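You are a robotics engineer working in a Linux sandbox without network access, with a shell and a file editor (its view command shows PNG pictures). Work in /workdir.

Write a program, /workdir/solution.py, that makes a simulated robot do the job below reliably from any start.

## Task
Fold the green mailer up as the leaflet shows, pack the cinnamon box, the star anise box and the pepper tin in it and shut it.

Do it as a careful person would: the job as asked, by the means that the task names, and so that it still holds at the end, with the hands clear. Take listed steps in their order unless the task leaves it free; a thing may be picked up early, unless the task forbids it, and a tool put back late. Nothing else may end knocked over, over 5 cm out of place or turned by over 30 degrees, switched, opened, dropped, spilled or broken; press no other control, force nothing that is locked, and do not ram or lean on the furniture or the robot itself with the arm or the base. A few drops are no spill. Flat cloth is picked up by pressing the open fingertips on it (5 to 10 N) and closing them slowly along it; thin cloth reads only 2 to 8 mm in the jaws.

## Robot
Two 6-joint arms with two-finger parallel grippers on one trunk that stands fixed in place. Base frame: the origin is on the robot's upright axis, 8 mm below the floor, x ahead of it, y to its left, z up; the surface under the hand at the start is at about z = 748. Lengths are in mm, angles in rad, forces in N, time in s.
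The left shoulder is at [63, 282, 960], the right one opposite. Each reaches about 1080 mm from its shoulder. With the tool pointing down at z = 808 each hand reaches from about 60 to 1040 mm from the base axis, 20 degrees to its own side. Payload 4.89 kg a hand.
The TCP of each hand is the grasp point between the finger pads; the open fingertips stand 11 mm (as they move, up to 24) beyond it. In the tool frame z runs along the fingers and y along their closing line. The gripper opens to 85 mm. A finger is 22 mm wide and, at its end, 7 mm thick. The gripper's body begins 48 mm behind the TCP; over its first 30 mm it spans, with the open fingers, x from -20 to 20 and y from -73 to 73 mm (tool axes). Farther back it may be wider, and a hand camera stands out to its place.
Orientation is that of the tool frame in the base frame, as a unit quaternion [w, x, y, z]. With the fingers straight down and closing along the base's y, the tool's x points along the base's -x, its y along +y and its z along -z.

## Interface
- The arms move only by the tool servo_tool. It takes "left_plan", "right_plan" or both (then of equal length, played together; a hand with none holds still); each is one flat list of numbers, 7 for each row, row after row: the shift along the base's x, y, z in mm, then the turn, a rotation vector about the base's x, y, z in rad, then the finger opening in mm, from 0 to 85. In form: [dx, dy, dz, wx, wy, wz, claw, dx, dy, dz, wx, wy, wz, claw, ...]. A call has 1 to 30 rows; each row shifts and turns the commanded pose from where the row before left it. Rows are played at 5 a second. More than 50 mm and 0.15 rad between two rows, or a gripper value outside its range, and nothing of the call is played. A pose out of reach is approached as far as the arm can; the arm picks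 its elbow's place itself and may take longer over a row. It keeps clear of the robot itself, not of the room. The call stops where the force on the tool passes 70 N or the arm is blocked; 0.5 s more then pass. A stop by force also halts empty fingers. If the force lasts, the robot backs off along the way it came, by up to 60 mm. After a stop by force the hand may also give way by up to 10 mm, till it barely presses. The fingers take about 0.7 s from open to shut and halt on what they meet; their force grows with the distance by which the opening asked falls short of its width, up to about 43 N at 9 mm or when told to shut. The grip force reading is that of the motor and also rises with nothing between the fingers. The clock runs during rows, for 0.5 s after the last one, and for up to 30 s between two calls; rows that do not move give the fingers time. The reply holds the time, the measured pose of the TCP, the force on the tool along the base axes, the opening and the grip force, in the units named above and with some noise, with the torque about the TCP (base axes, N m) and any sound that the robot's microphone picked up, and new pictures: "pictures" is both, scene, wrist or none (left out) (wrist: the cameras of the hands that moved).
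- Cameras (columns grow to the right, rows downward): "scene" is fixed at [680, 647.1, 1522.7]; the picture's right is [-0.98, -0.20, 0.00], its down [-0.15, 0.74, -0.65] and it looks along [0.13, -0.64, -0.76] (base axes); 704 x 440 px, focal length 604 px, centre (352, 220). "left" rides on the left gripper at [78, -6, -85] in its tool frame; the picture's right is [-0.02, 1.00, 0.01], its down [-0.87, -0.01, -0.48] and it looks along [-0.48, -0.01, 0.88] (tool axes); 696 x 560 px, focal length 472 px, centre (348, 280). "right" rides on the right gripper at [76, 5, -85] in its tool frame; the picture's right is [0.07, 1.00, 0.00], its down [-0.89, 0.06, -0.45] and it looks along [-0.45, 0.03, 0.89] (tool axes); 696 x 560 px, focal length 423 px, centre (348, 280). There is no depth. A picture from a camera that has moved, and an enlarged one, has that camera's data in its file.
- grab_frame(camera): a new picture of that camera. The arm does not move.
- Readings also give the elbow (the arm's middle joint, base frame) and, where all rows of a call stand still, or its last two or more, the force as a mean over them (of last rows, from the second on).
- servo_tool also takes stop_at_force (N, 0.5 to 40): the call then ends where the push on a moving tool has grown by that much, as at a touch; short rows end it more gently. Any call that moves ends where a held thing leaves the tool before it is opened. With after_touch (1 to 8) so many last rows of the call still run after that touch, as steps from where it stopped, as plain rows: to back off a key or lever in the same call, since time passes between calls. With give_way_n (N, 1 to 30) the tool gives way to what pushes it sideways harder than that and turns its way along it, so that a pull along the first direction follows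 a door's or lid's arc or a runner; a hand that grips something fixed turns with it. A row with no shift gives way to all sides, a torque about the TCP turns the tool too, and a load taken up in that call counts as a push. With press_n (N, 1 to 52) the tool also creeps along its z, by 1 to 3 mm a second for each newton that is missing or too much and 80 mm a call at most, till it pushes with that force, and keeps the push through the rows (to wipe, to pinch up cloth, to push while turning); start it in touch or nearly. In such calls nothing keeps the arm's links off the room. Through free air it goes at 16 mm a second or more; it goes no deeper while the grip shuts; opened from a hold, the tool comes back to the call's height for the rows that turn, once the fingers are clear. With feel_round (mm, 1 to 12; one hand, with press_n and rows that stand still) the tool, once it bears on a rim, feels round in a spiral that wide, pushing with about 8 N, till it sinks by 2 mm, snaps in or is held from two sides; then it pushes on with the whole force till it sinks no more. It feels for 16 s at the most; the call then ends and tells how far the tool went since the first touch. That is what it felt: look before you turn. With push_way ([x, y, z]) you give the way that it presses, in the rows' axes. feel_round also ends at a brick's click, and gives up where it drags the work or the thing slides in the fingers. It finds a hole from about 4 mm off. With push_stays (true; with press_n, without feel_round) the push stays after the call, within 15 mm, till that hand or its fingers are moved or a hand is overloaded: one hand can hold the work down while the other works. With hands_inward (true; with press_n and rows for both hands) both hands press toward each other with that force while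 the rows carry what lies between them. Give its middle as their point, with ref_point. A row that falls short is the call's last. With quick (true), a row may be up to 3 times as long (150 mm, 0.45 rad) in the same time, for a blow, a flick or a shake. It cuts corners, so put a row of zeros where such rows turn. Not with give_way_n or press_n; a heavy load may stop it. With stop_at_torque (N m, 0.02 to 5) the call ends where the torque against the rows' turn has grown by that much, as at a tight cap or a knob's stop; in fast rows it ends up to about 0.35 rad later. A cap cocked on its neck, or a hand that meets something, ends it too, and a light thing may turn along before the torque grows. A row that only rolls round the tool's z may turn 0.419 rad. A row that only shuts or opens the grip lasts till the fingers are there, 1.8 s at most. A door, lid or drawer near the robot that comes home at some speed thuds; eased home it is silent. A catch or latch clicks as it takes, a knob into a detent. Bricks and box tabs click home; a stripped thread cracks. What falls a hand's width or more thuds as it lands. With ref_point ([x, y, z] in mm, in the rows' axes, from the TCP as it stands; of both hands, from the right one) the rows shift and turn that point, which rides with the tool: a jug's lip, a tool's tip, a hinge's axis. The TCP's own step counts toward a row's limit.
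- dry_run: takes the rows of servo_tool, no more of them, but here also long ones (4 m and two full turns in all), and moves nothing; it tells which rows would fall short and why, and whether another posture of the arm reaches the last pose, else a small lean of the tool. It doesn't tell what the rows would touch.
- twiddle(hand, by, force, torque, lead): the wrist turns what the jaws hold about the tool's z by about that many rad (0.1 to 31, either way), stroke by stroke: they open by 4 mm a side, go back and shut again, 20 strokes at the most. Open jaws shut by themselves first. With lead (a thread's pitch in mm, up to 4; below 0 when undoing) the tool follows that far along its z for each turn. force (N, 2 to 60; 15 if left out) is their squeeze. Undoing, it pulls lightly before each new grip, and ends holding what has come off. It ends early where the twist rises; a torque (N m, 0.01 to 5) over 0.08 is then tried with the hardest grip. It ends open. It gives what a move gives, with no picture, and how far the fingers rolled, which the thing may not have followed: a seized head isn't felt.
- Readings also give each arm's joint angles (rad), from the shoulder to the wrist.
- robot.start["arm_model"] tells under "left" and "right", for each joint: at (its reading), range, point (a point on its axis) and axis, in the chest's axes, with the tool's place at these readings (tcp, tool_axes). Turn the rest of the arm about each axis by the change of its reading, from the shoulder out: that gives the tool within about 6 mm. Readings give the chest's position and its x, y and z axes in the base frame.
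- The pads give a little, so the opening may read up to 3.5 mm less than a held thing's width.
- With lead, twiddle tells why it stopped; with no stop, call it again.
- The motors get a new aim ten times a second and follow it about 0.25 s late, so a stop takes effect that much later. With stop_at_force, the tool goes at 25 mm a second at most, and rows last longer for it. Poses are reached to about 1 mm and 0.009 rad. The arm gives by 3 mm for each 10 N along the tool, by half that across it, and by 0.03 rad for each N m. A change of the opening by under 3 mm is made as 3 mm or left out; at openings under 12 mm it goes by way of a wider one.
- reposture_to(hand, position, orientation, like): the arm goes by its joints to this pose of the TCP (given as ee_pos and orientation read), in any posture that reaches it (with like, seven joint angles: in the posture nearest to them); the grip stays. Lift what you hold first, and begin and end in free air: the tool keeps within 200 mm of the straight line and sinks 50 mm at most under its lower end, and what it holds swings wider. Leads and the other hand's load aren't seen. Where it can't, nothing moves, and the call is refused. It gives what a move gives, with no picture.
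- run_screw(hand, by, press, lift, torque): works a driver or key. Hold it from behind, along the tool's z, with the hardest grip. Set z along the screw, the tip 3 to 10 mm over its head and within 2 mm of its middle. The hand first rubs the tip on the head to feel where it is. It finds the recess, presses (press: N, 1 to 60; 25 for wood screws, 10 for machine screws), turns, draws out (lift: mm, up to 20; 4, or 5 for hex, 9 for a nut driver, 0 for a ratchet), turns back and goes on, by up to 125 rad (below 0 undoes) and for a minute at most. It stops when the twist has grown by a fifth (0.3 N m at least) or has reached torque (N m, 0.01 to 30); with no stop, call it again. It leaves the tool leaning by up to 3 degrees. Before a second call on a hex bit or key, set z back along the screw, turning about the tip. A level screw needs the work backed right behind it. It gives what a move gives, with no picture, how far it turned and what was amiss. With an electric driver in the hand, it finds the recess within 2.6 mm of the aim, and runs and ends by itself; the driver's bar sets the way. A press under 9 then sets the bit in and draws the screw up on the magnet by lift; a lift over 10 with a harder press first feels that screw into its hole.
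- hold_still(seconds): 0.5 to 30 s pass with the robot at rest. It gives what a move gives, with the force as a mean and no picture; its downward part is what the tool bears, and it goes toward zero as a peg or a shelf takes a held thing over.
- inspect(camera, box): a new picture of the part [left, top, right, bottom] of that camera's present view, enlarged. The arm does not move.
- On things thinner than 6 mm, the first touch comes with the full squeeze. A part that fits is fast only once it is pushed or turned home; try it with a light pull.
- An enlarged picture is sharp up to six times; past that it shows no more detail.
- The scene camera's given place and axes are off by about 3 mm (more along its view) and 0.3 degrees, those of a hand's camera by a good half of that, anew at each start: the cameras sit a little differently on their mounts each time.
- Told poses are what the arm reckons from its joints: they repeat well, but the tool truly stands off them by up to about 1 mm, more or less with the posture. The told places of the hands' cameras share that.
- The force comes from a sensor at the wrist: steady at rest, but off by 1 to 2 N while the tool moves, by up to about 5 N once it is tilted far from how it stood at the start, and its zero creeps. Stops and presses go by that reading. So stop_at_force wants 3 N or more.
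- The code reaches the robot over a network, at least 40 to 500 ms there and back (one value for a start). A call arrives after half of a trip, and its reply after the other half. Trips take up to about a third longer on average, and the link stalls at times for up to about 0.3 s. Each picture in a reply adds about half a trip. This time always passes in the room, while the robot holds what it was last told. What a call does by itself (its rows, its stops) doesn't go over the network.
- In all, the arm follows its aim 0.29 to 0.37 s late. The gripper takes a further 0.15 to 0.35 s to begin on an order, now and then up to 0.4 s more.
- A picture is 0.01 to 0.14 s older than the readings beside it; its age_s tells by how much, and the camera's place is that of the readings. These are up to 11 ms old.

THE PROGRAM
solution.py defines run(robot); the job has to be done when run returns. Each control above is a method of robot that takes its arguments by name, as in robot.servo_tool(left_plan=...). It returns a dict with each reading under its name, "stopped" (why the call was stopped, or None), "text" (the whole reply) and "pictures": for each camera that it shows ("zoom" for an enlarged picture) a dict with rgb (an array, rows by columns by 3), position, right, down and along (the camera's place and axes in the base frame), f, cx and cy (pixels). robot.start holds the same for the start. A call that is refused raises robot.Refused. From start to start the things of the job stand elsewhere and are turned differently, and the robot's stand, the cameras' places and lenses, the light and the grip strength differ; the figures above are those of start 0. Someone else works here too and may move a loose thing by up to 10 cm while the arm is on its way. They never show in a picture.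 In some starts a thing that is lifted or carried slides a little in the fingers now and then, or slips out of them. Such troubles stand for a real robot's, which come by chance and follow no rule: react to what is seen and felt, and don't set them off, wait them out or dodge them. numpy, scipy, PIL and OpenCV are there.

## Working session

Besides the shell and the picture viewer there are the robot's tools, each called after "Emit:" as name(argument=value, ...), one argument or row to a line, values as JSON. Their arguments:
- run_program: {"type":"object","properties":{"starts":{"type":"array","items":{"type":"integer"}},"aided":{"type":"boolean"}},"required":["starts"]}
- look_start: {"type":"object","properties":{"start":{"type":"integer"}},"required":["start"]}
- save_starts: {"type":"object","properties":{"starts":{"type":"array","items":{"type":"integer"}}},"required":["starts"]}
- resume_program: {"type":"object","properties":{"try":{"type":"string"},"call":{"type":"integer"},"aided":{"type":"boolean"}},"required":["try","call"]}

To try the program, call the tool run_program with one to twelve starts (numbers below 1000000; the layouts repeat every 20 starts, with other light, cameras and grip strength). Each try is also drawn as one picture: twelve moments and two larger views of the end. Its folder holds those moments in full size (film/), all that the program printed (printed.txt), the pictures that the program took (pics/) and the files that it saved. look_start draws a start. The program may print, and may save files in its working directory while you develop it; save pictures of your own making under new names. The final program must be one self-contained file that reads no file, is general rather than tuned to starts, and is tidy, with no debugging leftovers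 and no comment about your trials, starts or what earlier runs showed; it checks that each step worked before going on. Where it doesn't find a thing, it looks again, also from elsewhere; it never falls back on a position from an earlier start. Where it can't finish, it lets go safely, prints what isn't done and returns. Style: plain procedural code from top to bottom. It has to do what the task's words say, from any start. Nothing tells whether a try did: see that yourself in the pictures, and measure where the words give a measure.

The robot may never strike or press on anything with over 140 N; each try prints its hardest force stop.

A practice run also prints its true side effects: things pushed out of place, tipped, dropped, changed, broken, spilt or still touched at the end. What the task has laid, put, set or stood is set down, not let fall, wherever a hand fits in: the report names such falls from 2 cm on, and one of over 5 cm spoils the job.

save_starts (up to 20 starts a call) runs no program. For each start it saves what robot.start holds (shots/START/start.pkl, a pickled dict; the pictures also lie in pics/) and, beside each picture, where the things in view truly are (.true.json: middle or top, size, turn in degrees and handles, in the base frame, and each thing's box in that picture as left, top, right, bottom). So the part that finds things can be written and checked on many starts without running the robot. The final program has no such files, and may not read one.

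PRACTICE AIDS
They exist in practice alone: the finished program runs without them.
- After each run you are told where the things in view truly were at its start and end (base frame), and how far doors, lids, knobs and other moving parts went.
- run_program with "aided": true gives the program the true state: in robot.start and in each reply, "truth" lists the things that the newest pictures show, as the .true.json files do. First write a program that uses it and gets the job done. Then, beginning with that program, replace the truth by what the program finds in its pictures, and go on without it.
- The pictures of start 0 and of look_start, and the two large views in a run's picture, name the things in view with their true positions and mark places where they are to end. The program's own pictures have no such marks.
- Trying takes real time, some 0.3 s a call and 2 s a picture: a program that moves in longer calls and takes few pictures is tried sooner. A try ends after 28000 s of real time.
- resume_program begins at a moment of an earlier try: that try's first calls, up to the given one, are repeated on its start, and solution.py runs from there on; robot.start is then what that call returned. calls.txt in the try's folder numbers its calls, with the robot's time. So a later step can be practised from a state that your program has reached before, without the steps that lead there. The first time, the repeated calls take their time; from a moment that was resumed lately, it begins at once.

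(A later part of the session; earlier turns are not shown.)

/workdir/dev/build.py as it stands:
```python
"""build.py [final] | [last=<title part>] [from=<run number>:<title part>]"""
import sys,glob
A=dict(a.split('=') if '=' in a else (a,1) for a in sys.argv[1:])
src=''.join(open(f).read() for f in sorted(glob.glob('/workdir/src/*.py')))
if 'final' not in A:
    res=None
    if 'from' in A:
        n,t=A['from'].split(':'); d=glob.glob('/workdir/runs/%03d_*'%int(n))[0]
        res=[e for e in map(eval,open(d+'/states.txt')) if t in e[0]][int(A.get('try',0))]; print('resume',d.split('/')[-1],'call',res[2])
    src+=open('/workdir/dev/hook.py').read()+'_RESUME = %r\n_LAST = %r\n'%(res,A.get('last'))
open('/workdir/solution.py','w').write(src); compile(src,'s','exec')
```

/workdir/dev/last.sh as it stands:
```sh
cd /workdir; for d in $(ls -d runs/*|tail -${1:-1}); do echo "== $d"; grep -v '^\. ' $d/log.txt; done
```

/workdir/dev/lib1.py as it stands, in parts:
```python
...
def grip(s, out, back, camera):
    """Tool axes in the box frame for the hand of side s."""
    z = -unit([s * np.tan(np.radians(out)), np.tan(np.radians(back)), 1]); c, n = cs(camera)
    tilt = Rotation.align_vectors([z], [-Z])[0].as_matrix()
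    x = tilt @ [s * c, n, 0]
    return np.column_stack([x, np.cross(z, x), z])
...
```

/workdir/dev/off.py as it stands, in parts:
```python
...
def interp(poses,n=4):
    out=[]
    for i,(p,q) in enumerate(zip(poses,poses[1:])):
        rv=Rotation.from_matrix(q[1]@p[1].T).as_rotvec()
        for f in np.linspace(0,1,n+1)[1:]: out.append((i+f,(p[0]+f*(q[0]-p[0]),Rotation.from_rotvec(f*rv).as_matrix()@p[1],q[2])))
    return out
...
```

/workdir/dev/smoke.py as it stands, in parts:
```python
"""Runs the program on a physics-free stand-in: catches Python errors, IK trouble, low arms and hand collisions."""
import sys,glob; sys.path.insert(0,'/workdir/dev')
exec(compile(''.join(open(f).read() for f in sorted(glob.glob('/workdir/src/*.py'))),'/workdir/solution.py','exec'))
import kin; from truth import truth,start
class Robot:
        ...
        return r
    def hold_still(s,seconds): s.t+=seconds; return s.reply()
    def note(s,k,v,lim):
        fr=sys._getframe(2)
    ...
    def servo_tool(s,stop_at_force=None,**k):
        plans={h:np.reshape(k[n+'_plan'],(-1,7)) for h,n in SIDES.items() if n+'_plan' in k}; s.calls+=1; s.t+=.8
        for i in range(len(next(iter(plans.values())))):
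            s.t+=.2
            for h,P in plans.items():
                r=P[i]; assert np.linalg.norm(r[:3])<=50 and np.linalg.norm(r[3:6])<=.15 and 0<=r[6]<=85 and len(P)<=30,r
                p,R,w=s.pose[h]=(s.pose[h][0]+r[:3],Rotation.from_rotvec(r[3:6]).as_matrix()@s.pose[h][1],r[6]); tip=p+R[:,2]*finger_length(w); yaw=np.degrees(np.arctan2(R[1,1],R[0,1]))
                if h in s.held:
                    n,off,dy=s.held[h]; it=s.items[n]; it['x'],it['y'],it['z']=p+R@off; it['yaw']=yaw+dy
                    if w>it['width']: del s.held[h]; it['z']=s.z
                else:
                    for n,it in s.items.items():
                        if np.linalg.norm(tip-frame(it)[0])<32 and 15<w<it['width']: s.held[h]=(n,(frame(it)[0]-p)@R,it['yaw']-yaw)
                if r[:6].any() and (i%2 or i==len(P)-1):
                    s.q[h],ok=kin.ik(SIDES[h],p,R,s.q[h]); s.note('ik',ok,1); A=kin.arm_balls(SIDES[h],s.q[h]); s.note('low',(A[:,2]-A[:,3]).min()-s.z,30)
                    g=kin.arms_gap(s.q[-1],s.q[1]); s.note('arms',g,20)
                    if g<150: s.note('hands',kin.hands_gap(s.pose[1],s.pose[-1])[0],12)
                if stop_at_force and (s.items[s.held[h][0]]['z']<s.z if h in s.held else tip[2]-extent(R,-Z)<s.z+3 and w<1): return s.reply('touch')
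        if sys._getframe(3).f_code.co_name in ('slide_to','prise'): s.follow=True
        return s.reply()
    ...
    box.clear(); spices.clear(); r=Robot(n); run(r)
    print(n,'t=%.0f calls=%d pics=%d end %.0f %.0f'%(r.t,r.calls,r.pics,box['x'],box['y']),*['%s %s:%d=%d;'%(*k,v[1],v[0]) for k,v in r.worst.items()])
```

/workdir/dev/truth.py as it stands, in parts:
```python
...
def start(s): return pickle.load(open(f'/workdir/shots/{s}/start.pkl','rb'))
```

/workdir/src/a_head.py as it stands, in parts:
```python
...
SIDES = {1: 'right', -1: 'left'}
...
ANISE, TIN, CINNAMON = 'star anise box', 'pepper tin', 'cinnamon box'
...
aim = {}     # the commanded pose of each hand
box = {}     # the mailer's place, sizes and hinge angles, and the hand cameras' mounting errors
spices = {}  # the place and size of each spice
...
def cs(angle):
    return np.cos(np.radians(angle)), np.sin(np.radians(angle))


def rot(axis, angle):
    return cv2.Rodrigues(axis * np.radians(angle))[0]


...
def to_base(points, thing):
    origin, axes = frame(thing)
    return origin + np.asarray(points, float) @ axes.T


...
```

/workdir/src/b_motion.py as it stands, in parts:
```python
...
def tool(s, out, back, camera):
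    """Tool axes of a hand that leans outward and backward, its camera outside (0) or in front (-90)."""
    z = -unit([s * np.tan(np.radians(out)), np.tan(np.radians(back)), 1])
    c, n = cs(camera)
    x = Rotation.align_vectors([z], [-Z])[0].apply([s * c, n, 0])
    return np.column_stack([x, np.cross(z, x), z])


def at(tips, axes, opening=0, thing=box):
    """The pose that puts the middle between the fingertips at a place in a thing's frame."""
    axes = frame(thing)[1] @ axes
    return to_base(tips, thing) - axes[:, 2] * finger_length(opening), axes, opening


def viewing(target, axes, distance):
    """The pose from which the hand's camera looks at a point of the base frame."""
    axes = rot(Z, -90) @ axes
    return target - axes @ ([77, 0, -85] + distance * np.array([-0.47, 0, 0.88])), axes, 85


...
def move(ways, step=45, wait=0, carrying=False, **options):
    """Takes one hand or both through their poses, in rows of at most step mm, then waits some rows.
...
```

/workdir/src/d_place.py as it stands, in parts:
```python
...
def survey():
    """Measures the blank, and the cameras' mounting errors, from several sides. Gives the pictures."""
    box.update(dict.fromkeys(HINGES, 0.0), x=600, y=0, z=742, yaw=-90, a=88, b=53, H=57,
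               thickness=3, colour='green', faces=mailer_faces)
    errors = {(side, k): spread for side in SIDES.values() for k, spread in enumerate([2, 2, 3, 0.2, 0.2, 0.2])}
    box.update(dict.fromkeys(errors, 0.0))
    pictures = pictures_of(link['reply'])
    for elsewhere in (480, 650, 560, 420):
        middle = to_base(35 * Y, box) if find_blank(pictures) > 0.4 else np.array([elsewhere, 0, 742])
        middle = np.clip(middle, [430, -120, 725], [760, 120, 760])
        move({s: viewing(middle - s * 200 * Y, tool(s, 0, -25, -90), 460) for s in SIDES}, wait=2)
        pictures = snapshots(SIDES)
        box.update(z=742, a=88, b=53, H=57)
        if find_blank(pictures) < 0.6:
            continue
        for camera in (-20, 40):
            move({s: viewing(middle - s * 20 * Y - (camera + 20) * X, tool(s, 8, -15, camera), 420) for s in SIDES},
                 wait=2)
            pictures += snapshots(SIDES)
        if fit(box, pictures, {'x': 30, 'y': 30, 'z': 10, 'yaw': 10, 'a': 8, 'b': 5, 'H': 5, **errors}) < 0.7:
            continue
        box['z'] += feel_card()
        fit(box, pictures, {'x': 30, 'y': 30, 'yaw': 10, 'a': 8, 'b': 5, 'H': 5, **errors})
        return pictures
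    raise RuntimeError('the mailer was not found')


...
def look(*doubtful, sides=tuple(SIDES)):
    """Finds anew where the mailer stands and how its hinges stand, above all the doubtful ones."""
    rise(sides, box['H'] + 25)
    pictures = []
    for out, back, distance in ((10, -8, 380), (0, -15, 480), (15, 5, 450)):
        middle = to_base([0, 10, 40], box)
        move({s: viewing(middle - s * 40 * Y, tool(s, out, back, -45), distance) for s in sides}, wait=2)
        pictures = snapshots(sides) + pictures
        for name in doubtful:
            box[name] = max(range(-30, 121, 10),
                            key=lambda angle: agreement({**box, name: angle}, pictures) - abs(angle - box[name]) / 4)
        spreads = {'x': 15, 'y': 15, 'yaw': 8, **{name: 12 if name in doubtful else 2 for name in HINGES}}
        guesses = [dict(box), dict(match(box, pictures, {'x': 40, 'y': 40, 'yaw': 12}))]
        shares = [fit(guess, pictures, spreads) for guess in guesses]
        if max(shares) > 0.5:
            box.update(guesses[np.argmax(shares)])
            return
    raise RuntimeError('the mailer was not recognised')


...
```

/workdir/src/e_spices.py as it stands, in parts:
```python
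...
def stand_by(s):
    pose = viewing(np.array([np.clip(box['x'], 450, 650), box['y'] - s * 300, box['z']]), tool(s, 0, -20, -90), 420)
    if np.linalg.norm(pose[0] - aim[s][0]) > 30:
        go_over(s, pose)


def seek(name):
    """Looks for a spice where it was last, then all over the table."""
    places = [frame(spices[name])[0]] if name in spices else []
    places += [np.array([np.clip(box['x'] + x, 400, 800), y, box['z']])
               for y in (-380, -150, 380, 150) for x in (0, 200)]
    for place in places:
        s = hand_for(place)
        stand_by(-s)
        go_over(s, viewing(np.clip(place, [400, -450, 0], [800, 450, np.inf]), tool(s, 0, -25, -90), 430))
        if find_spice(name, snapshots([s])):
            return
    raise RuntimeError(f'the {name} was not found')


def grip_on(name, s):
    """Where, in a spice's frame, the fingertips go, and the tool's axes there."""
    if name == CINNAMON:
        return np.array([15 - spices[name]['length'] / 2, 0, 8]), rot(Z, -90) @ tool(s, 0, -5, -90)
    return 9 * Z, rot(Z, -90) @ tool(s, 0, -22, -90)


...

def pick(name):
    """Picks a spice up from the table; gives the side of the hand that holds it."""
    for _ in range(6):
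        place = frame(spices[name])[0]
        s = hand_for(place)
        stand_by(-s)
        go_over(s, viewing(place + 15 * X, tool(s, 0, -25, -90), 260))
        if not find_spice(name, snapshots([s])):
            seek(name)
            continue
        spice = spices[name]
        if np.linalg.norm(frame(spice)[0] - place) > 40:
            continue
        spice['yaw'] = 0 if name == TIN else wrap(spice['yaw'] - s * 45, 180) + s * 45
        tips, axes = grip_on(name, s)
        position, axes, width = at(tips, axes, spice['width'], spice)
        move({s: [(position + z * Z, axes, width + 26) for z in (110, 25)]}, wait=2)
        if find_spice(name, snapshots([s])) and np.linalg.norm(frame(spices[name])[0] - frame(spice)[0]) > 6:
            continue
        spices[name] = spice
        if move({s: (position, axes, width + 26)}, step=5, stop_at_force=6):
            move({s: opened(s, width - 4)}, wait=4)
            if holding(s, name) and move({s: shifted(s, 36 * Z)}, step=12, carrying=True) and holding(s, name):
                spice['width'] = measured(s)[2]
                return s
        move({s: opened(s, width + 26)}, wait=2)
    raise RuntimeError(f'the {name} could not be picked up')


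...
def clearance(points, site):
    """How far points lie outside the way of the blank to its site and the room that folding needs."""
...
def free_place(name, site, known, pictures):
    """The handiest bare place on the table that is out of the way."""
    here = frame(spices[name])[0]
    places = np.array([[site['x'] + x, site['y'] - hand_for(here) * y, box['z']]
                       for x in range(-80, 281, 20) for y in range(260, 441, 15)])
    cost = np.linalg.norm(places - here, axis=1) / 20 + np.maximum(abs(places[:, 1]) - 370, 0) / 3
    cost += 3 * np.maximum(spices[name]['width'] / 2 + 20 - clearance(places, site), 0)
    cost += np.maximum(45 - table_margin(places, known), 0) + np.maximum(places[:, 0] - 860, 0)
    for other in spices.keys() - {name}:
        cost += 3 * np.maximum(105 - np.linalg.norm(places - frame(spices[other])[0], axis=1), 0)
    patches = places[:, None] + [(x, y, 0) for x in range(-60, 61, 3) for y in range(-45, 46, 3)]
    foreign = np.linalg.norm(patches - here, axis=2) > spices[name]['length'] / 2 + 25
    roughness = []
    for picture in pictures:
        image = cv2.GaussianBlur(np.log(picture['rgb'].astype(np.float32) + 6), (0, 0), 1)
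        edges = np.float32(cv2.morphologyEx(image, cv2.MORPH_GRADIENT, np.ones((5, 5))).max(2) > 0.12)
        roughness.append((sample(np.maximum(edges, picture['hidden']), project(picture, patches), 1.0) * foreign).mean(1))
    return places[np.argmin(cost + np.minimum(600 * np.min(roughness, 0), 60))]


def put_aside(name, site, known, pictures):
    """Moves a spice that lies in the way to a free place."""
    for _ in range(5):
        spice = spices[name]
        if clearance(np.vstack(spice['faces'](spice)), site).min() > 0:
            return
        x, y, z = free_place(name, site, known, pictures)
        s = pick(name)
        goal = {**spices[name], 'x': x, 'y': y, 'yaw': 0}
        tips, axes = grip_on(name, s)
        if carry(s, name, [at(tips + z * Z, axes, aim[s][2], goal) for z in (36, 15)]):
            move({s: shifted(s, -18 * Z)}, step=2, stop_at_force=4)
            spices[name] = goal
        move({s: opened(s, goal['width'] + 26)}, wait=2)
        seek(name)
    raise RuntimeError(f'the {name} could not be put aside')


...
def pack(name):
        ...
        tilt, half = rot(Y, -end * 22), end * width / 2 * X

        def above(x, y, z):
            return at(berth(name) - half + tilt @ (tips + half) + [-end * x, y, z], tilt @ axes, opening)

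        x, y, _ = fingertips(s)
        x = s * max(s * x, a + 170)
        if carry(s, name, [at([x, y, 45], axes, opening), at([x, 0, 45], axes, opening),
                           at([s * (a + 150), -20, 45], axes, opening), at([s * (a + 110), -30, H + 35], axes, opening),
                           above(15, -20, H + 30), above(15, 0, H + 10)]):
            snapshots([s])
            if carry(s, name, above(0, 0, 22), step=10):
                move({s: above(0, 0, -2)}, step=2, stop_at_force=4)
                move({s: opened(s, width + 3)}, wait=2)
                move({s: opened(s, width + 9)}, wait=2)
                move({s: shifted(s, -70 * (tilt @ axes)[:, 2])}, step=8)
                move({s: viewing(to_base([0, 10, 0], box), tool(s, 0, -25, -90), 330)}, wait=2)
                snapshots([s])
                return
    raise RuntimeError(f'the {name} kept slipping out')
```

```bash
cd /workdir && cat > dev/rep.py <<'EOF'
import glob
def rep(old,new,n=1):
    hits=[f for f in glob.glob('/workdir/src/*.py')+['/workdir/dev/hook.py'] if old in open(f).read()]
    assert len(hits)==1 or (n==0 and hits),(len(hits),old)
    for f in hits:
        s=open(f).read(); assert n==0 or s.count(old)==n,(s.count(old),old); open(f,'w').write(s.replace(old,new))
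def redef(name,new):
    import re
    for f in glob.glob('/workdir/src/*.py'):
        s=open(f).read(); m=re.search(r'^def %s\(.*?(?=^\S|\Z)'%name,s,re.S|re.M)
        if m: open(f,'w').write(s[:m.start()]+(new.strip('\n')+'\n\n\n' if new else '')+s[m.end():]); return
    assert 0,name
EOF
python3 - <<'EOF'
import sys; sys.path.insert(0,'/workdir/dev')
from rep import *
redef('grip_on','''
def packing_grip(name):
    """Where, in a spice's frame, the fingertips go, and how the tool leans to keep clear of the lid."""
    if name == CINNAMON:
        return np.array([15 - spices[name]['length'] / 2, 0, 8]), rot(Z, -90) @ tool(1, 0, -5, -90)
    return 9 * Z, rot(Z, -90) @ tool(1, 0, -22, -90)


def easy_grip(name):
    """A grip in the middle that brings the wrist neither too near to the shoulder nor too far from it."""
    def strain(lean):
        wrist = to_base(265 * np.array([cs(lean)[1], 0, 0]), spices[name])
        distance = np.hypot(wrist[0] - 63, abs(wrist[1]) - 282)
        return max(265 - distance, distance - 800, 0) + abs(lean + 5) / 2

    return 9 * Z, rot(Z, -90) @ tool(1, 0, min(range(-20, 21, 5), key=strain), -90)
''')
rep('''def pick(name):
    """Picks a spice up from the table; gives the side of the hand that holds it."""''','''def pick(name, grip):
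    """Picks a spice up from the table; gives the side of the hand that holds it, and the grip."""''')
rep("viewing(place + 15 * X, tool(s, 0, -25, -90), 260)","viewing(np.maximum(place, [440, -np.inf, 0]), tool(s, 0, -25, -90), 310)")
rep('''        tips, axes = grip_on(name, s)
        position, axes, width = at(tips, axes, spice['width'], spice)''','''        tips, lean = grip(name)
        position, axes, width = at(tips, lean, spice['width'], spice)''')
rep("                return s\n","                return s, tips, lean\n")
rep("np.maximum(places[:, 0] - 860, 0)","3 * np.maximum(abs(places[:, 0] - 655) - 195, 0)")
rep("        if clearance(np.vstack(spice['faces'](spice)), site).min() > 0:","        if spice['x'] > 435 and clearance(np.vstack(spice['faces'](spice)), site).min() > 0:")
rep('''        s = pick(name)
        goal = {**spices[name], 'x': x, 'y': y, 'yaw': 0}
        tips, axes = grip_on(name, s)
''','''        s, tips, axes = pick(name, easy_grip)
        goal = {**spices[name], 'x': x, 'y': y, 'yaw': 0}
''')
rep('''        s = pick(name)
        width, opening = spices[name]['width'], aim[s][2]
        tips, axes = (rot(Z, 90) @ part for part in grip_on(name, s))
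''','''        s, tips, axes = pick(name, packing_grip)
        width, opening = spices[name]['width'], aim[s][2]
        tips, axes = rot(Z, 90) @ tips, rot(Z, 90) @ axes
''')
rep("at([s * (a + 150), -20, 45], axes, opening), at([s * (a + 110), -30, H + 35], axes, opening),","at([s * (a + 110), -15, H + 35], axes, opening),")
EOF
export OMP_NUM_THREADS=1; (timeout 570 python3 dev/smoke.py 5 0 18 > /tmp/a.txt 2>&1 & timeout 570 python3 dev/smoke.py 16 17 4 > /tmp/b.txt 2>&1; wait); tail -n 12 /tmp/a.txt /tmp/b.txt; python3 dev/build.py
```

```text
==> /tmp/a.txt <==
5 t=837 calls=324 pics=71 end 431 27 ik pick>go_over:3=0; ik put_aside>pick:16=0; ik seek>go_over:3=0; arms seek>go_over:3=-41; ik stand_by>go_over:3=0; arms stand_by>go_over:3=-59; arms pick>go_over:3=10; ik prepare>look:6=0; ik <genexpr>>prise_front_wall:3=0; ik prise_front_wall>prise:6=0; hands prise_front_wall>prise:17=4; ik look>rise:1=0; ik prise_front_wall>look:6=0; ik <genexpr>>crease_back_wall:9=0; ik crease_back_wall>look:6=0; ik <genexpr>>raise_lid:2=0; ik raise_lid>look:6=0; ik slide_to>holds:4=0; ik slide_to>press:7=0; ik make_room>slide_to:11=0; ik slide_to>look:6=0; ik <genexpr>>stand_back_wall:8=0; ik stand_back_wall>look:6=0; ik <genexpr>>stand_front_wall:7=0; ik stand_front_wall>look:6=0; ik fold_ears>fold_ear:14=0; ik fold_ears>look:6=0; ik fold_ears>hold_front_wall:4=0; ik fold_ears>let_go:1=0; ik prise_side>hold_front_wall:4=0; ik prise_side>prise:12=0; ik prise_side>let_go:1=0; ik prise_side>look:6=0; ik roll_side>hold_front_wall:4=0; ik roll_side>let_go:1=0; ik roll_side>look:6=0; ik <genexpr>>prise_side:4=0; ik <genexpr>>roll_side:25=0; ik roll_side>rise:1=0; ik pack>pick:16=0; ik pack_spice>pack:16=0; ik pack>look:6=0; arms pack>look:6=-123; arms pack_spice>pack:25=-102; ik <lambda>>look:6=0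; arms <lambda>>look:6=-122; ik fold_wing>hold_middle:3=0; arms fold_wing>hold_middle:3=-48; ik <genexpr>>fold_wing:16=0; ik fold_wing>let_go:1=0; ik fold_wing>look:6=0; arms fold_wing>look:6=-43; ik fold_flap>hold_front_wall:4=0; arms fold_flap>hold_front_wall:4=-28; ik <genexpr>>fold_flap:10=0; ik fold_flap>let_go:1=0; ik fold_flap>look:6=0; arms fold_flap>look:6=-47; ik <genexpr>>shut_lid:18=0; arms <genexpr>>shut_lid:21=-26; ik shut_lid>look:6=0; arms shut_lid>look:6=-49;
0 t=825 calls=317 pics=69 end 631 8 hands prise_front_wall>prise:17=5;
18 t=850 calls=331 pics=73 end 453 -1 ik pick>go_over:3=0; ik seek>go_over:3=0; ik stand_by>go_over:3=0; ik put_aside>pick:16=0; ik prepare>put_aside:9=0; ik prepare>look:6=0; ik slide_to>holds:4=0; ik slide_to>press:7=0; ik prepare>slide_to:11=0; ik look>rise:1=0; ik slide_to>look:6=0; ik <genexpr>>prise_front_wall:3=0; arms <genexpr>>prise_front_wall:3=-5; ik prise_front_wall>press:2=0; ik prise_front_wall>prise:12=0; hands prise_front_wall>prise:17=4; arms prise_front_wall>prise:17=17; ik prise_front_wall>look:6=0; ik <genexpr>>crease_back_wall:9=0; ik crease_back_wall>press:7=0; ik crease_back_wall>look:6=0; ik <genexpr>>raise_lid:2=0; ik raise_lid>press:2=0; ik raise_lid>look:6=0; ik make_room>slide_to:11=0; ik stand_back_wall>hold_left_side:3=0; ik hold_left_side>press:2=0; ik stand_back_wall>look:6=0; ik stand_front_wall>hold_left_side:3=0; ik stand_front_wall>look:6=0; ik fold_ears>hold_front_wall:4=0; ik fold_ears>let_go:1=0; ik fold_ears>look:6=0; ik fold_ears>fold_ear:14=0; ik <genexpr>>prise_side:4=0; ik prise_side>prise:6=0; ik prise_side>look:6=0; ik <genexpr>>roll_side:25=0; ik roll_side>rise:1=0; ik roll_side>look:6=0; ik prise_side>hold_front_wall:4=0; ik prise_side>let_go:1=0; ik roll_side>hold_front_wall:4=0; ik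 roll_side>let_go:1=0; ik pack>pick:16=0; ik pack_spice>pack:16=0; ik pack>look:6=0; ik <lambda>>look:6=0; ik fold_wing>hold_middle:3=0; ik fold_wing>let_go:1=0; ik fold_wing>look:6=0; ik fold_flap>hold_front_wall:4=0; ik fold_flap>let_go:1=0; ik fold_flap>look:6=0; ik <genexpr>>fold_wing:16=0; ik <genexpr>>shut_lid:18=0; ik shut_lid>look:6=0;

==> /tmp/b.txt <==
16 t=856 calls=330 pics=73 end 445 -20 ik pick>go_over:3=0; ik seek>go_over:3=0; ik prepare>look:6=0; ik slide_to>holds:4=0; ik slide_to>press:7=0; ik prepare>slide_to:11=0; ik look>rise:1=0; ik slide_to>look:6=0; ik <genexpr>>prise_front_wall:3=0; ik prise_front_wall>prise:6=0; hands prise_front_wall>prise:17=8; ik prise_front_wall>look:6=0; ik <genexpr>>crease_back_wall:9=0; ik crease_back_wall>look:6=0; ik <genexpr>>raise_lid:2=0; ik raise_lid>look:6=0; ik make_room>slide_to:11=0; ik <genexpr>>stand_back_wall:8=0; ik stand_back_wall>look:6=0; ik <genexpr>>stand_front_wall:7=0; ik stand_front_wall>look:6=0; ik fold_ears>fold_ear:14=0; ik fold_ears>look:6=0; ik fold_ears>hold_front_wall:4=0; ik fold_ears>let_go:1=0; ik prise_side>hold_front_wall:4=0; ik prise_side>prise:12=0; ik prise_side>let_go:1=0; ik prise_side>look:6=0; ik roll_side>hold_front_wall:4=0; ik roll_side>let_go:1=0; ik roll_side>look:6=0; ik <genexpr>>prise_side:4=0; ik <genexpr>>roll_side:25=0; ik roll_side>rise:1=0; ik pack>pick:16=0; ik pack_spice>pack:16=0; ik pack>look:6=0; ik stand_by>go_over:3=0; arms pack>look:6=-37; ik <lambda>>look:6=0; arms <lambda>>look:6=-23; arms fold_wing>hold_middle:3=9; ik <genexpr>>fold_wing:16=0; ik fold_wing>look:6=0; ik <genexpr>>fold_flap:10=0; ik fold_flap>look:6=0; ik fold_wing>hold_middle:3=0; ik fold_wing>let_go:1=0; ik <genexpr>>shut_lid:18=0; ik shut_lid>look:6=0;
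17 t=864 calls=334 pics=73 end 694 -19 hands prise_front_wall>prise:17=7;
4 t=846 calls=328 pics=73 end 447 19 ik pick>go_over:3=0; ik seek>go_over:3=0; ik prepare>look:6=0; ik slide_to>holds:4=0; ik slide_to>press:7=0; ik prepare>slide_to:11=0; ik look>rise:1=0; ik slide_to>look:6=0; ik <genexpr>>prise_front_wall:3=0; arms <genexpr>>prise_front_wall:3=7; ik prise_front_wall>press:2=0; ik prise_front_wall>prise:12=0; hands prise_front_wall>prise:17=4; ik prise_front_wall>look:6=0; ik <genexpr>>crease_back_wall:9=0; ik crease_back_wall>press:7=0; ik crease_back_wall>look:6=0; ik <genexpr>>raise_lid:2=0; ik raise_lid>press:2=0; ik raise_lid>look:6=0; ik make_room>slide_to:11=0; ik stand_back_wall>hold_left_side:3=0; ik hold_left_side>press:2=0; ik stand_back_wall>look:6=0; ik stand_front_wall>hold_left_side:3=0; ik stand_front_wall>look:6=0; ik fold_ears>hold_front_wall:4=0; ik fold_ears>let_go:1=0; ik fold_ears>look:6=0; ik fold_ears>fold_ear:14=0; ik <genexpr>>prise_side:4=0; ik prise_side>prise:6=0; ik prise_side>look:6=0; ik <genexpr>>roll_side:25=0; ik roll_side>rise:1=0; ik roll_side>look:6=0; ik prise_side>hold_front_wall:4=0; ik prise_side>let_go:1=0; ik roll_side>hold_front_wall:4=0; ik roll_side>let_go:1=0; ik stand_by>go_over:3=0; ik pack>look:6=0; arms pack>look:6=16; ik pack>pick:16=0; ik pack_spice>pack:16=0; ik <lambda>>look:6=0; ik fold_wing>hold_middle:3=0; ik fold_wing>let_go:1=0; ik fold_wing>look:6=0; ik fold_flap>hold_front_wall:4=0; ik fold_flap>let_go:1=0; ik fold_flap>look:6=0; arms fold_wing>hold_middle:3=11; ik <genexpr>>fold_wing:16=0; ik <genexpr>>shut_lid:18=0; ik shut_lid>look:6=0;
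```

```bash
cd /workdir && python3 - <<'EOF'
import sys; sys.path.insert(0,'/workdir/dev')
from rep import *
redef('viewing','''
def viewing(s, target, distance, camera=-90, out=0, back=25):
    """The pose from which a hand's camera looks at a point of the base frame; far points are seen aslant."""
    axes = rot(Z, -90) @ tool(s, out, back - np.interp(target[0], [450, 900], [0, 30]), camera)
    return target - axes @ ([77, 0, -85] + distance * np.array([-0.47, 0, 0.88])), axes, 85
''')
rep("viewing(middle - s * 200 * Y, tool(s, 0, -25, -90), 460)","viewing(s, middle - s * 200 * Y, 460)")
rep('''            move({s: viewing(middle - s * 20 * Y - (camera + 20) * X, tool(s, 8, -15, camera), 420) for s in SIDES},
                 wait=2)''','''            move({s: viewing(s, middle - s * 20 * Y, 420, camera, 8, -camera / 3) for s in SIDES}, wait=2)''')
rep("((10, -8, 380), (0, -15, 480), (15, 5, 450))","((12, 2, 390), (5, 8, 490), (20, 15, 450))")
rep("viewing(middle - s * 40 * Y, tool(s, out, back, -45), distance)","viewing(s, middle - s * 40 * Y, distance, -45, out, back)")
rep("viewing(np.array([np.clip(box['x'], 450, 650), box['y'] - s * 300, box['z']]), tool(s, 0, -20, -90), 420)","viewing(s, np.array([np.clip(box['x'], 480, 650), box['y'] - s * 320, box['z']]), 420, back=10)")
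rep("viewing(np.clip(place, [400, -450, 0], [800, 450, np.inf]), tool(s, 0, -25, -90), 430)","viewing(s, np.clip(place, [330, -450, 0], [860, 450, np.inf]), 430)")
rep("viewing(np.maximum(place, [440, -np.inf, 0]), tool(s, 0, -25, -90), 310)","viewing(s, place, 280)")
rep("viewing(to_base([0, 10, 0], box), tool(s, 0, -25, -90), 330)","viewing(s, to_base([0, 0, 0], box), 380)")
s=open('/workdir/dev/smoke.py').read()
s=s.replace("                    g=kin.arms_gap","                    if not ok: s.q[h]=np.array(s.start[SIDES[h]+'_joint angles'])[kin.IDX]\n                    g=kin.arms_gap").replace("for k,v in r.worst.items()])","for k,v in r.worst.items() if k[1]!='prise_front_wall>prise' or k[0]!='hands'][:8])")
open('/workdir/dev/smoke.py','w').write(s)
EOF
export OMP_NUM_THREADS=1; (timeout 570 python3 dev/smoke.py 5 0 18 > /tmp/a.txt 2>&1 & timeout 570 python3 dev/smoke.py 16 17 10 > /tmp/b.txt 2>&1; wait); tail -n 12 /tmp/a.txt /tmp/b.txt; python3 dev/build.py
```

```text
==> /tmp/a.txt <==
5 t=858 calls=332 pics=73 end 436 19
0 t=824 calls=317 pics=69 end 627 10
18 t=853 calls=331 pics=73 end 456 -4

==> /tmp/b.txt <==
16 t=862 calls=333 pics=73 end 457 -27
17 t=865 calls=334 pics=73 end 694 -18
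10 t=840 calls=324 pics=71 end 726 20 hands <genexpr>>shut_lid:21=11;
```

Emit:
run_program(
  starts=[41,45,50],
  aided=true,
)

```text
start 41: the program crashed; ended at 171 s after 86 calls; force stops 1, the hardest at 70 N; side effects: spice mailer is still touched; spice mailer back is still touched; picture: runs/042_start41/film.png
truly, at the start (base frame, mm): green mailer middle [675.0, -47.0, 737.0], turned 58.0 degrees; cinnamon box middle [544.0, 247.0, 743.0], turned -175.0 degrees; green mailer inside top [671.0, -44.0, 738.0], turned 58.0 degrees; star anise box middle [827.0, -248.0, 745.0], turned -85.0 degrees; pepper tin middle [691.0, 184.0, 744.0], turned 67.0 degrees; green mailer left front ear middle [683.0, -187.0, 737.0], turned to -0.0 degrees (shut 90.0, open 0.0); green mailer left inner wall middle [579.0, -201.0, 737.0], turned to 0.0 degrees (shut 90.0, open 0.0); green mailer left wall top middle [594.0, -176.0, 737.0], turned to -0.0 degrees (shut 90.0, open 0.0); green mailer left outer wall middle [611.0, -150.0, 737.0], turned to -0.0 degrees (shut 90.0, open 0.0); green mailer right lid wing middle [590.0, 127.0, 737.0], turned to 0.0 degrees (shut 90.0, open 0.0); green mailer right back ear middle [667.0, 93.0, 737.0], turned to 0.0 degrees (shut 90.0, open 0.0); green mailer left back ear middle [546.0, -100.0, 737.0], turned to 0.0 degrees (shut 90.0, open 0.0); green mailer front wall middle [745.0, -91.0, 737.0], turned to 0.0 degrees (shut 90.0, open 0.0); green mailer right inner wall middle [772.0, 107.0, 737.0], turned to -0.0 degrees (shut 90.0, open 0.0); green mailer tuck flap middle [470.0, 81.0, 737.0], turned to -0.0 degrees (shut 90.0, open 0.0); green mailer right wall top middle [756.0, 82.0, 737.0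], turned to -0.0 degrees (shut 90.0, open 0.0)
truly, at the end (base frame, mm): green mailer middle [557.0, -53.0, 737.0], turned -29.0 degrees; cinnamon box middle [583.0, 315.0, 743.0], turned 180.0 degrees; green mailer inside top [559.0, -49.0, 738.0], turned -29.0 degrees; star anise box middle [822.0, -309.0, 745.0], turned -180.0 degrees; pepper tin middle [742.0, 270.0, 744.0], turned 67.0 degrees; green mailer left back ear middle [497.0, 74.0, 737.0], turned to 0.3 degrees (shut 90.0, open 0.0); green mailer right front ear middle [617.0, -180.0, 737.0], turned to 0.1 degrees (shut 90.0, open 0.0); green mailer right outer wall middle [663.0, -112.0, 737.0], turned to 0.0 degrees (shut 90.0, open 0.0); green mailer left outer wall middle [451.0, 6.0, 737.0], turned to 0.0 degrees (shut 90.0, open 0.0); green mailer back wall middle [597.0, 20.0, 737.0], turned to -0.0 degrees (shut 90.0, open 0.0); green mailer front wall middle [517.0, -125.0, 737.0], turned to 0.0 degrees (shut 90.0, open 0.0); green mailer right wall top middle [690.0, -127.0, 737.0], turned to -0.0 degrees (shut 90.0, open 0.0); green mailer left wall top middle [424.0, 21.0, 737.0], turned to -0.0 degrees (shut 90.0, open 0.0); green mailer left lid wing middle [548.0, 141.0, 737.0], turned to 0.1 degrees (shut 90.0, open 0.0); green mailer right inner wall middle [716.0, -142.0, 737.0], turned to -0.0 degrees (shut 90.0, open 0.0); green mailer left inner wall middle [398.0, 36.0, 737.0], turned to -0.0 degrees (shut 90.0, open 0.0)
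truly, parts that move: green mailer left front ear turns from 90 (shut) to 0 (open) degrees: -0 at the start, -0 to 0.1 on the way, 0.1 at the end; green mailer left inner wall turns from 90 (shut) to 0 (open) degrees: 0 at the start, 0 to 0 on the way, -0 at the end; green mailer left wall top turns from 90 (shut) to 0 (open) degrees: -0 at the start, -0 to -0 on the way, -0 at the end; green mailer left outer wall turns from 90 (shut) to 0 (open) degrees: -0 at the start, -0 to -0 on the way, 0 at the end; green mailer right lid wing turns from 90 (shut) to 0 (open) degrees: 0 at the start, 0 to 0.1 on the way, 0.1 at the end; green mailer right back ear turns from 90 (shut) to 0 (open) degrees: 0 at the start, 0 to 0.1 on the way, 0.1 at the end; green mailer left back ear turns from 90 (shut) to 0 (open) degrees: 0 at the start, 0 to 0.3 on the way, 0.3 at the end; green mailer front wall turns from 90 (shut) to 0 (open) degrees: 0 at the start, 0 to 0 on the way, 0 at the end
Traceback (most recent call last):
  File "solution.py", line 1215, in run
    _run(robot)
    ~~~~^^^^^^^
  File "solution.py", line 1149, in run
    if not any(step(attempt, *arguments) for attempt in range(1)):
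           ~~~^^^^^^^^^^^^^^^^^^^^^^^^^^^^^^^^^^^^^^^^^^^^^^^^^^^
  File "solution.py", line 1149, in <genexpr>
    if not any(step(attempt, *arguments) for attempt in range(1)):
               ~~~~^^^^^^^^^^^^^^^^^^^^^
  File "solution.py", line 1193, in inner
    try: ok = step(attempt, *a)
              ~~~~^^^^^^^^^^^^^
  File "solution.py", line 1108, in prepare
    slide_to(site)
    ~~~~~~~~^^^^^^
  File "solution.py", line 589, in slide_to
    move({s: [(to_base(from_base(aim[s][0], box), place), frame(place)[1] @ axes.T @ aim[s][1], 0)
    ~~~~^^^^^^^^^^^^^^^^^^^^^^^^^^^^^^^^^^^^^^^^^^^^^^^^^^^^^^^^^^^^^^^^^^^^^^^^^^^^^^^^^^^^^^^^^^
  File "solution.py", line 228, in move
    raise RuntimeError(stopped or 'a pose is out of reach')
RuntimeError: stopped in row 6 (left hand): the force on the tool passed its limit at 70 N (the readings are from after the stop); the commanded pose is now the measured one

start 45: the program crashed; ended at 136 s after 70 calls; force stops 1, the hardest at 70 N; side effects: spice mailer is still touched; picture: runs/042_start45/film.png
truly, at the start (base frame, mm): green mailer middle [354.0, 35.0, 743.0], turned -90.0 degrees; cinnamon box middle [360.0, 323.0, 751.0], turned -90.0 degrees; green mailer inside top [357.0, 35.0, 745.0], turned -90.0 degrees; star anise box middle [353.0, -318.0, 750.0], turned 71.0 degrees; pepper tin middle [523.0, 255.0, 751.0], turned -138.0 degrees; green mailer right lid wing middle [510.0, -64.0, 743.0], turned to 0.0 degrees (shut 90.0, open 0.0); mailer leaflet middle [774.0, 96.0, 874.0], turned -81.0 degrees; green mailer tuck flap middle [583.0, 36.0, 743.0], turned to -0.0 degrees (shut 90.0, open 0.0); green mailer right back ear middle [431.0, -74.0, 743.0], turned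 to 0.0 degrees (shut 90.0, open 0.0); green mailer lid middle [509.0, 35.0, 743.0], turned to -0.0 degrees (shut 90.0, open 0.0); green mailer left lid wing middle [509.0, 134.0, 743.0], turned to 0.0 degrees (shut 90.0, open 0.0); green mailer right inner wall middle [354.0, -144.0, 743.0], turned to -0.0 degrees (shut 90.0, open 0.0); green mailer left back ear middle [430.0, 144.0, 743.0], turned to 0.0 degrees (shut 90.0, open 0.0); green mailer left inner wall middle [353.0, 213.0, 743.0], turned to -0.0 degrees (shut 90.0, open 0.0); green mailer right wall top middle [354.0, -114.0, 743.0], turned to -0.0 degrees (shut 90.0, open 0.0); green mailer right outer wall middle [354.0, -83.0, 743.0], turned to -0.0 degrees (shut 90.0, open 0.0)
truly, at the end (base frame, mm): green mailer middle [356.0, 34.0, 743.0], turned -89.0 degrees; cinnamon box middle [475.0, 371.0, 751.0], turned 0.0 degrees; green mailer inside top [360.0, 34.0, 745.0], turned -89.0 degrees; star anise box middle [474.0, -315.0, 750.0], turned 0.0 degrees; pepper tin middle [595.0, 370.0, 751.0], turned -138.0 degrees; green mailer front wall middle [278.0, 33.0, 743.0], turned to 0.2 degrees (shut 90.0, open 0.0); green mailer back wall middle [435.0, 36.0, 743.0], turned to 0.0 degrees (shut 90.0, open 0.0); green mailer right front ear middle [281.0, -77.0, 743.0], turned to 0.0 degrees (shut 90.0, open 0.0); green mailer right outer wall middle [358.0, -84.0, 743.0], turned to 0.1 degrees (shut 90.0, open 0.0); green mailer left outer wall middle [354.0, 152.0, 743.0], turned to 0.4 degrees (shut 90.0, open 0.0); green mailer right back ear middle [436.0, -74.0, 743.0], turned to 0.1 degrees (shut 90.0, open 0.0); green mailer left back ear middle [431.0, 145.0, 743.0], turned to 0.1 degrees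 (shut 90.0, open 0.0); green mailer left front ear middle [277.0, 142.0, 743.0], turned to 0.0 degrees (shut 90.0, open 0.0); green mailer right wall top middle [359.0, -115.0, 743.0], turned to -0.0 degrees (shut 90.0, open 0.0); green mailer lid middle [512.0, 37.0, 743.0], turned to -0.0 degrees (shut 90.0, open 0.0); green mailer left wall top middle [353.0, 183.0, 744.0], turned to -0.0 degrees (shut 90.0, open 0.0)
truly, parts that move: green mailer right lid wing turns from 90 (shut) to 0 (open) degrees: 0 at the start, 0 to 0 on the way, 0 at the end; green mailer tuck flap turns from 90 (shut) to 0 (open) degrees: -0 at the start, -0 to -0 on the way, 0 at the end; green mailer right back ear turns from 90 (shut) to 0 (open) degrees: 0 at the start, 0 to 0.1 on the way, 0.1 at the end; green mailer lid turns from 90 (shut) to 0 (open) degrees: -0 at the start, -0 to -0 on the way, -0 at the end; green mailer left lid wing turns from 90 (shut) to 0 (open) degrees: 0 at the start, 0 to 0 on the way, 0 at the end; green mailer right inner wall turns from 90 (shut) to 0 (open) degrees: -0 at the start, -0 to -0 on the way, -0 at the end; green mailer left back ear turns from 90 (shut) to 0 (open) degrees: 0 at the start, 0 to 0.1 on the way, 0.1 at the end; green mailer left inner wall turns from 90 (shut) to 0 (open) degrees: -0 at the start, -0 to -0 on the way, -0 at the end
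Traceback (most recent call last):
  File "solution.py", line 1215, in run
    _run(robot)
    ~~~~^^^^^^^
  File "solution.py", line 1149, in run
    if not any(step(attempt, *arguments) for attempt in range(1)):
           ~~~^^^^^^^^^^^^^^^^^^^^^^^^^^^^^^^^^^^^^^^^^^^^^^^^^^^
  File "solution.py", line 1149, in <genexpr>
    if not any(step(attempt, *arguments) for attempt in range(1)):
               ~~~~^^^^^^^^^^^^^^^^^^^^^
  File "solution.py", line 1193, in inner
    try: ok = step(attempt, *a)
              ~~~~^^^^^^^^^^^^^
  File "solution.py", line 791, in prise_front_wall
    prise(1, np.array([25, -b, 1.5]), -Y, H, finger, 32 + 3 * attempt, 60)
    ~~~~~^^^^^^^^^^^^^^^^^^^^^^^^^^^^^^^^^^^^^^^^^^^^^^^^^^^^^^^^^^^^^^^^^
  File "solution.py", line 270, in prise
    move({s: [edge(fold, length - depth + 3 * cs(fold)[1]) for fold in np.linspace(0, angle, 9)[1:]]}, step=4, wait=2)
    ~~~~^^^^^^^^^^^^^^^^^^^^^^^^^^^^^^^^^^^^^^^^^^^^^^^^^^^^^^^^^^^^^^^^^^^^^^^^^^^^^^^^^^^^^^^^^^^^^^^^^^^^^^^^^^^^^^
  File "solution.py", line 228, in move
    raise RuntimeError(stopped or 'a pose is out of reach')
RuntimeError: stopped in row 6 (left hand): the force on the tool passed its limit at 70 N (the readings are from after the stop); the commanded pose is now the measured one

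start 50: the program crashed; ended at 964 s after 388 calls; force stops 0; side effects: none; picture: runs/042_start50/film.png
truly, at the start (base frame, mm): green mailer middle [795.0, 31.0, 732.0], turned -70.0 degrees; cinnamon box middle [718.0, 309.0, 741.0], turned 61.0 degrees; green mailer inside top [799.0, 32.0, 734.0], turned -70.0 degrees; star anise box middle [828.0, 237.0, 739.0], turned 37.0 degrees; pepper tin middle [752.0, -267.0, 741.0], turned 130.0 degrees; green mailer right front ear middle [761.0, -93.0, 732.0], turned to -0.0 degrees (shut 90.0, open 0.0); green mailer front wall middle [724.0, 5.0, 732.0], turned to 0.0 degrees (shut 90.0, open 0.0); green mailer left inner wall middle [736.0, 192.0, 732.0], turned to -0.0 degrees (shut 90.0, open 0.0); green mailer right outer wall middle [834.0, -75.0, 732.0], turned to -0.0 degrees (shut 90.0, open 0.0); green mailer right wall top middle [844.0, -104.0, 732.0], turned to -0.0 degrees (shut 90.0, open 0.0); green mailer right inner wall middle [854.0, -131.0, 732.0], turned to -0.0 degrees (shut 90.0, open 0.0); green mailer left front ear middle [689.0, 103.0, 732.0], turned to -0.0 degrees (shut 90.0, open 0.0); green mailer left wall top middle [746.0, 165.0, 732.0], turned to -0.0 degrees (shut 90.0, open 0.0); green mailer left outer wall middle [757.0, 137.0, 732.0], turned to -0.0 degrees (shut 90.0, open 0.0); green mailer right back ear middle [902.0, -42.0, 732.0], turned to 0.0 degrees (shut 90.0, open 0.0); green mailer left back ear middle [830.0, 155.0, 732.0], turned to 0.0 degrees (shut 90.0, open 0.0)
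truly, at the end (base frame, mm): green mailer middle [784.0, 15.0, 732.0], turned -85.0 degrees; cinnamon box middle [787.0, 16.0, 744.0], turned -176.0 degrees; green mailer inside top [787.0, 15.0, 734.0], turned -85.0 degrees; star anise box middle [803.0, -22.0, 742.0], turned 4.0 degrees; pepper tin middle [802.0, 54.0, 744.0], turned 135.0 degrees; green mailer tuck flap middle [823.0, 18.0, 897.0], turned to 51.5 degrees (shut 90.0, open 0.0); green mailer lid middle [837.0, 19.0, 834.0], turned to -3.6 degrees (shut 90.0, open 0.0); green mailer right lid wing middle [824.0, -56.0, 835.0], turned to 93.8 degrees (shut 90.0, open 0.0); green mailer left lid wing middle [812.0, 91.0, 835.0], turned to 93.1 degrees (shut 90.0, open 0.0); green mailer left wall top middle [777.0, 97.0, 786.0], turned to 81.3 degrees (shut 90.0, open 0.0); green mailer left outer wall middle [777.0, 101.0, 759.0], turned to 89.5 degrees (shut 90.0, open 0.0); green mailer left inner wall middle [777.0, 94.0, 761.0], turned to 97.9 degrees (shut 90.0, open 0.0); green mailer right wall top middle [790.0, -68.0, 786.0], turned to 81.3 degrees (shut 90.0, open 0.0); green mailer back wall middle [833.0, 19.0, 759.0], turned to 89.8 degrees (shut 90.0, open 0.0); green mailer right back ear middle [818.0, -66.0, 758.0], turned to 89.4 degrees (shut 90.0, open 0.0); green mailer right inner wall middle [790.0, -64.0, 761.0], turned to 97.8 degrees (shut 90.0, open 0.0)
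truly, parts that move: green mailer right front ear turns from 90 (shut) to 0 (open) degrees: -0 at the start, -6.7 to 172 on the way, 89.4 at the end; green mailer front wall turns from 90 (shut) to 0 (open) degrees: 0 at the start, 0 to 139.5 on the way, 89.9 at the end; green mailer left inner wall turns from 90 (shut) to 0 (open) degrees: -0 at the start, -0 to 99.9 on the way, 97.9 at the end; green mailer right outer wall turns from 90 (shut) to 0 (open) degrees: -0 at the start, -0.1 to 90.9 on the way, 89.5 at the end; green mailer right wall top turns from 90 (shut) to 0 (open) degrees: -0 at the start, -0 to 97.9 on the way, 81.3 at the end; green mailer right inner wall turns from 90 (shut) to 0 (open) degrees: -0 at the start, -0 to 99.9 on the way, 97.8 at the end; green mailer left front ear turns from 90 (shut) to 0 (open) degrees: -0 at the start, -6.7 to 172 on the way, 89.4 at the end; green mailer left wall top turns from 90 (shut) to 0 (open) degrees: -0 at the start, -0.4 to 98.1 on the way, 81.3 at the end
Traceback (most recent call last):
  File "solution.py", line 1215, in run
    _run(robot)
    ~~~~^^^^^^^
  File "solution.py", line 1149, in run
    if not any(step(attempt, *arguments) for attempt in range(1)):
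           ~~~^^^^^^^^^^^^^^^^^^^^^^^^^^^^^^^^^^^^^^^^^^^^^^^^^^^
  File "solution.py", line 1149, in <genexpr>
    if not any(step(attempt, *arguments) for attempt in range(1)):
               ~~~~^^^^^^^^^^^^^^^^^^^^^
  File "solution.py", line 1193, in inner
    try: ok = step(attempt, *a)
              ~~~~^^^^^^^^^^^^^
  File "solution.py", line 1078, in shut_lid
    move({1: [at([a + 40, 40, 2 * H + 2 * b + 25], upright, 58), leading(90, 10, 50), leading(92, 40)],
    ~~~~^^^^^^^^^^^^^^^^^^^^^^^^^^^^^^^^^^^^^^^^^^^^^^^^^^^^^^^^^^^^^^^^^^^^^^^^^^^^^^^^^^^^^^^^^^^^^^^
  File "solution.py", line 228, in move
    raise RuntimeError(stopped or 'a pose is out of reach')
RuntimeError: a pose is out of reach
```

```bash
cd /workdir; sh dev/last.sh 3
```

```text
== runs/042_start41
  ! 86 slide_to stopped in row 6 (left hand): the force on the tool passed its limit at 70 N (the readings are from after the 
  EXC RuntimeError('stopped in row 6 (left hand): the force on the tool passed its limit at 70 N (the readings are from after the stop); the commanded pose is now the [('prepare', 1108), ('slide_to', 589), ('move', 228)]
prepare @0 t=171 FAILED  | err -9 -0 -3 
  at 565 -57 -26 abH [94.1 55.5 54.6] true [93.5 55.5 54.9] dz -0.9
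== runs/042_start45
prepare @0 t=115   | err -0 -0 -0 
  at 354 35 -90 abH [91.2 51.3 54.3] true [90.5 51.  55. ] dz -1.3
  ! 70 prise stopped in row 6 (left hand): the force on the tool passed its limit at 70 N (the readings are from after the 
  EXC RuntimeError('stopped in row 6 (left hand): the force on the tool passed its limit at 70 N (the readings are from after the stop); the commanded pose is now the [('prise_front_wall', 791), ('prise', 270), ('move', 228)]
prise_front_wall @60 t=136 FAILED  | err 1 2 1 
== runs/042_start50
prepare @0 t=155   | err 0 -1 0 
  at 748 18 -87 abH [86.5 49.8 52.6] true [86.  49.5 53.2] dz -1.1
prise_front_wall @70 t=195  fw=30 | err 0 0 -0 
crease_back_wall @88 t=238  fw=47 bw=27 | err -0 -1 1 fw 69/47
raise_lid @107 t=275  bw=46 | err 0 -0 -0 fw 69/47
make_room @120 t=275   | err 0 -0 -0 fw 69/47
stand_back_wall @120 t=328  bw=152 lbe=-23 rbe=-23 | err 1 -1 0 fw 69/47 bw 92/152
stand_front_wall @135 t=377  fw=83 bw=91 | err 0 -1 -0 fw 119/83
fold_ears 1 @149 t=424  bw=75 rbe=94 rfe=94 | err 1 -1 -0 bw 90/75
fold_ears -1 @165 t=470  lbe=94 lfe=94 | err -0 -1 -0 
prise_side -1 @181 t=507  liw=24 | err 1 -1 0 lwt 15/0 liw 12/24
  ! 217 roll_side ['heard: click']
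roll_side -1 @198 t=590  fw=90 bw=92 low=88 lbe=90 lfe=90 liw=98 lwt=81 | err -0 -1 -0 
prise_side 1 @228 t=627  riw=25 | err -0 -1 -0 rwt 15/0 riw 12/25
  ! 264 roll_side ['heard: click']
roll_side 1 @245 t=709  row=90 rbe=89 rfe=89 riw=98 rwt=80 | err 0 -1 -1 
pack_spice star anise box @275 t=754   | err 0 -2 -0 
  lies 37 17 10 yaw 0 tilt 0 aim 42 17 3 w 40.8/41
pack_spice pepper tin @296 t=798   | err 1 -2 -1 
  lies -39 22 12 yaw -49 tilt 0 aim -45 21 3 w 44.4/45
pack_spice cinnamon box @317 t=840   | err 1 -2 -1 
  lies -2 4 12 yaw 0 tilt 0 aim -1 4 3 w 27.6/28
<lambda> @338 t=845   | err 0 -2 -1 
fold_wing 1 @342 t=880  rlw=94 | err 0 -2 0 
fold_flap @356 t=924  tf=52 | err -0 -2 0 
fold_wing -1 @373 t=959  llw=93 | err -0 -1 0 
  ! 388 shut_lid ['right hand out of reach, approached as far as the arm can: row 10 (row 10: joint 3 at its end (1 is at the shoulder); short by 24.0 mm and 0.0 rad)']
  EXC RuntimeError('a pose is out of reach') [('shut_lid', 1078), ('move', 228)]
shut_lid @387 t=963 FAILED  | err -0 -1 0 
```

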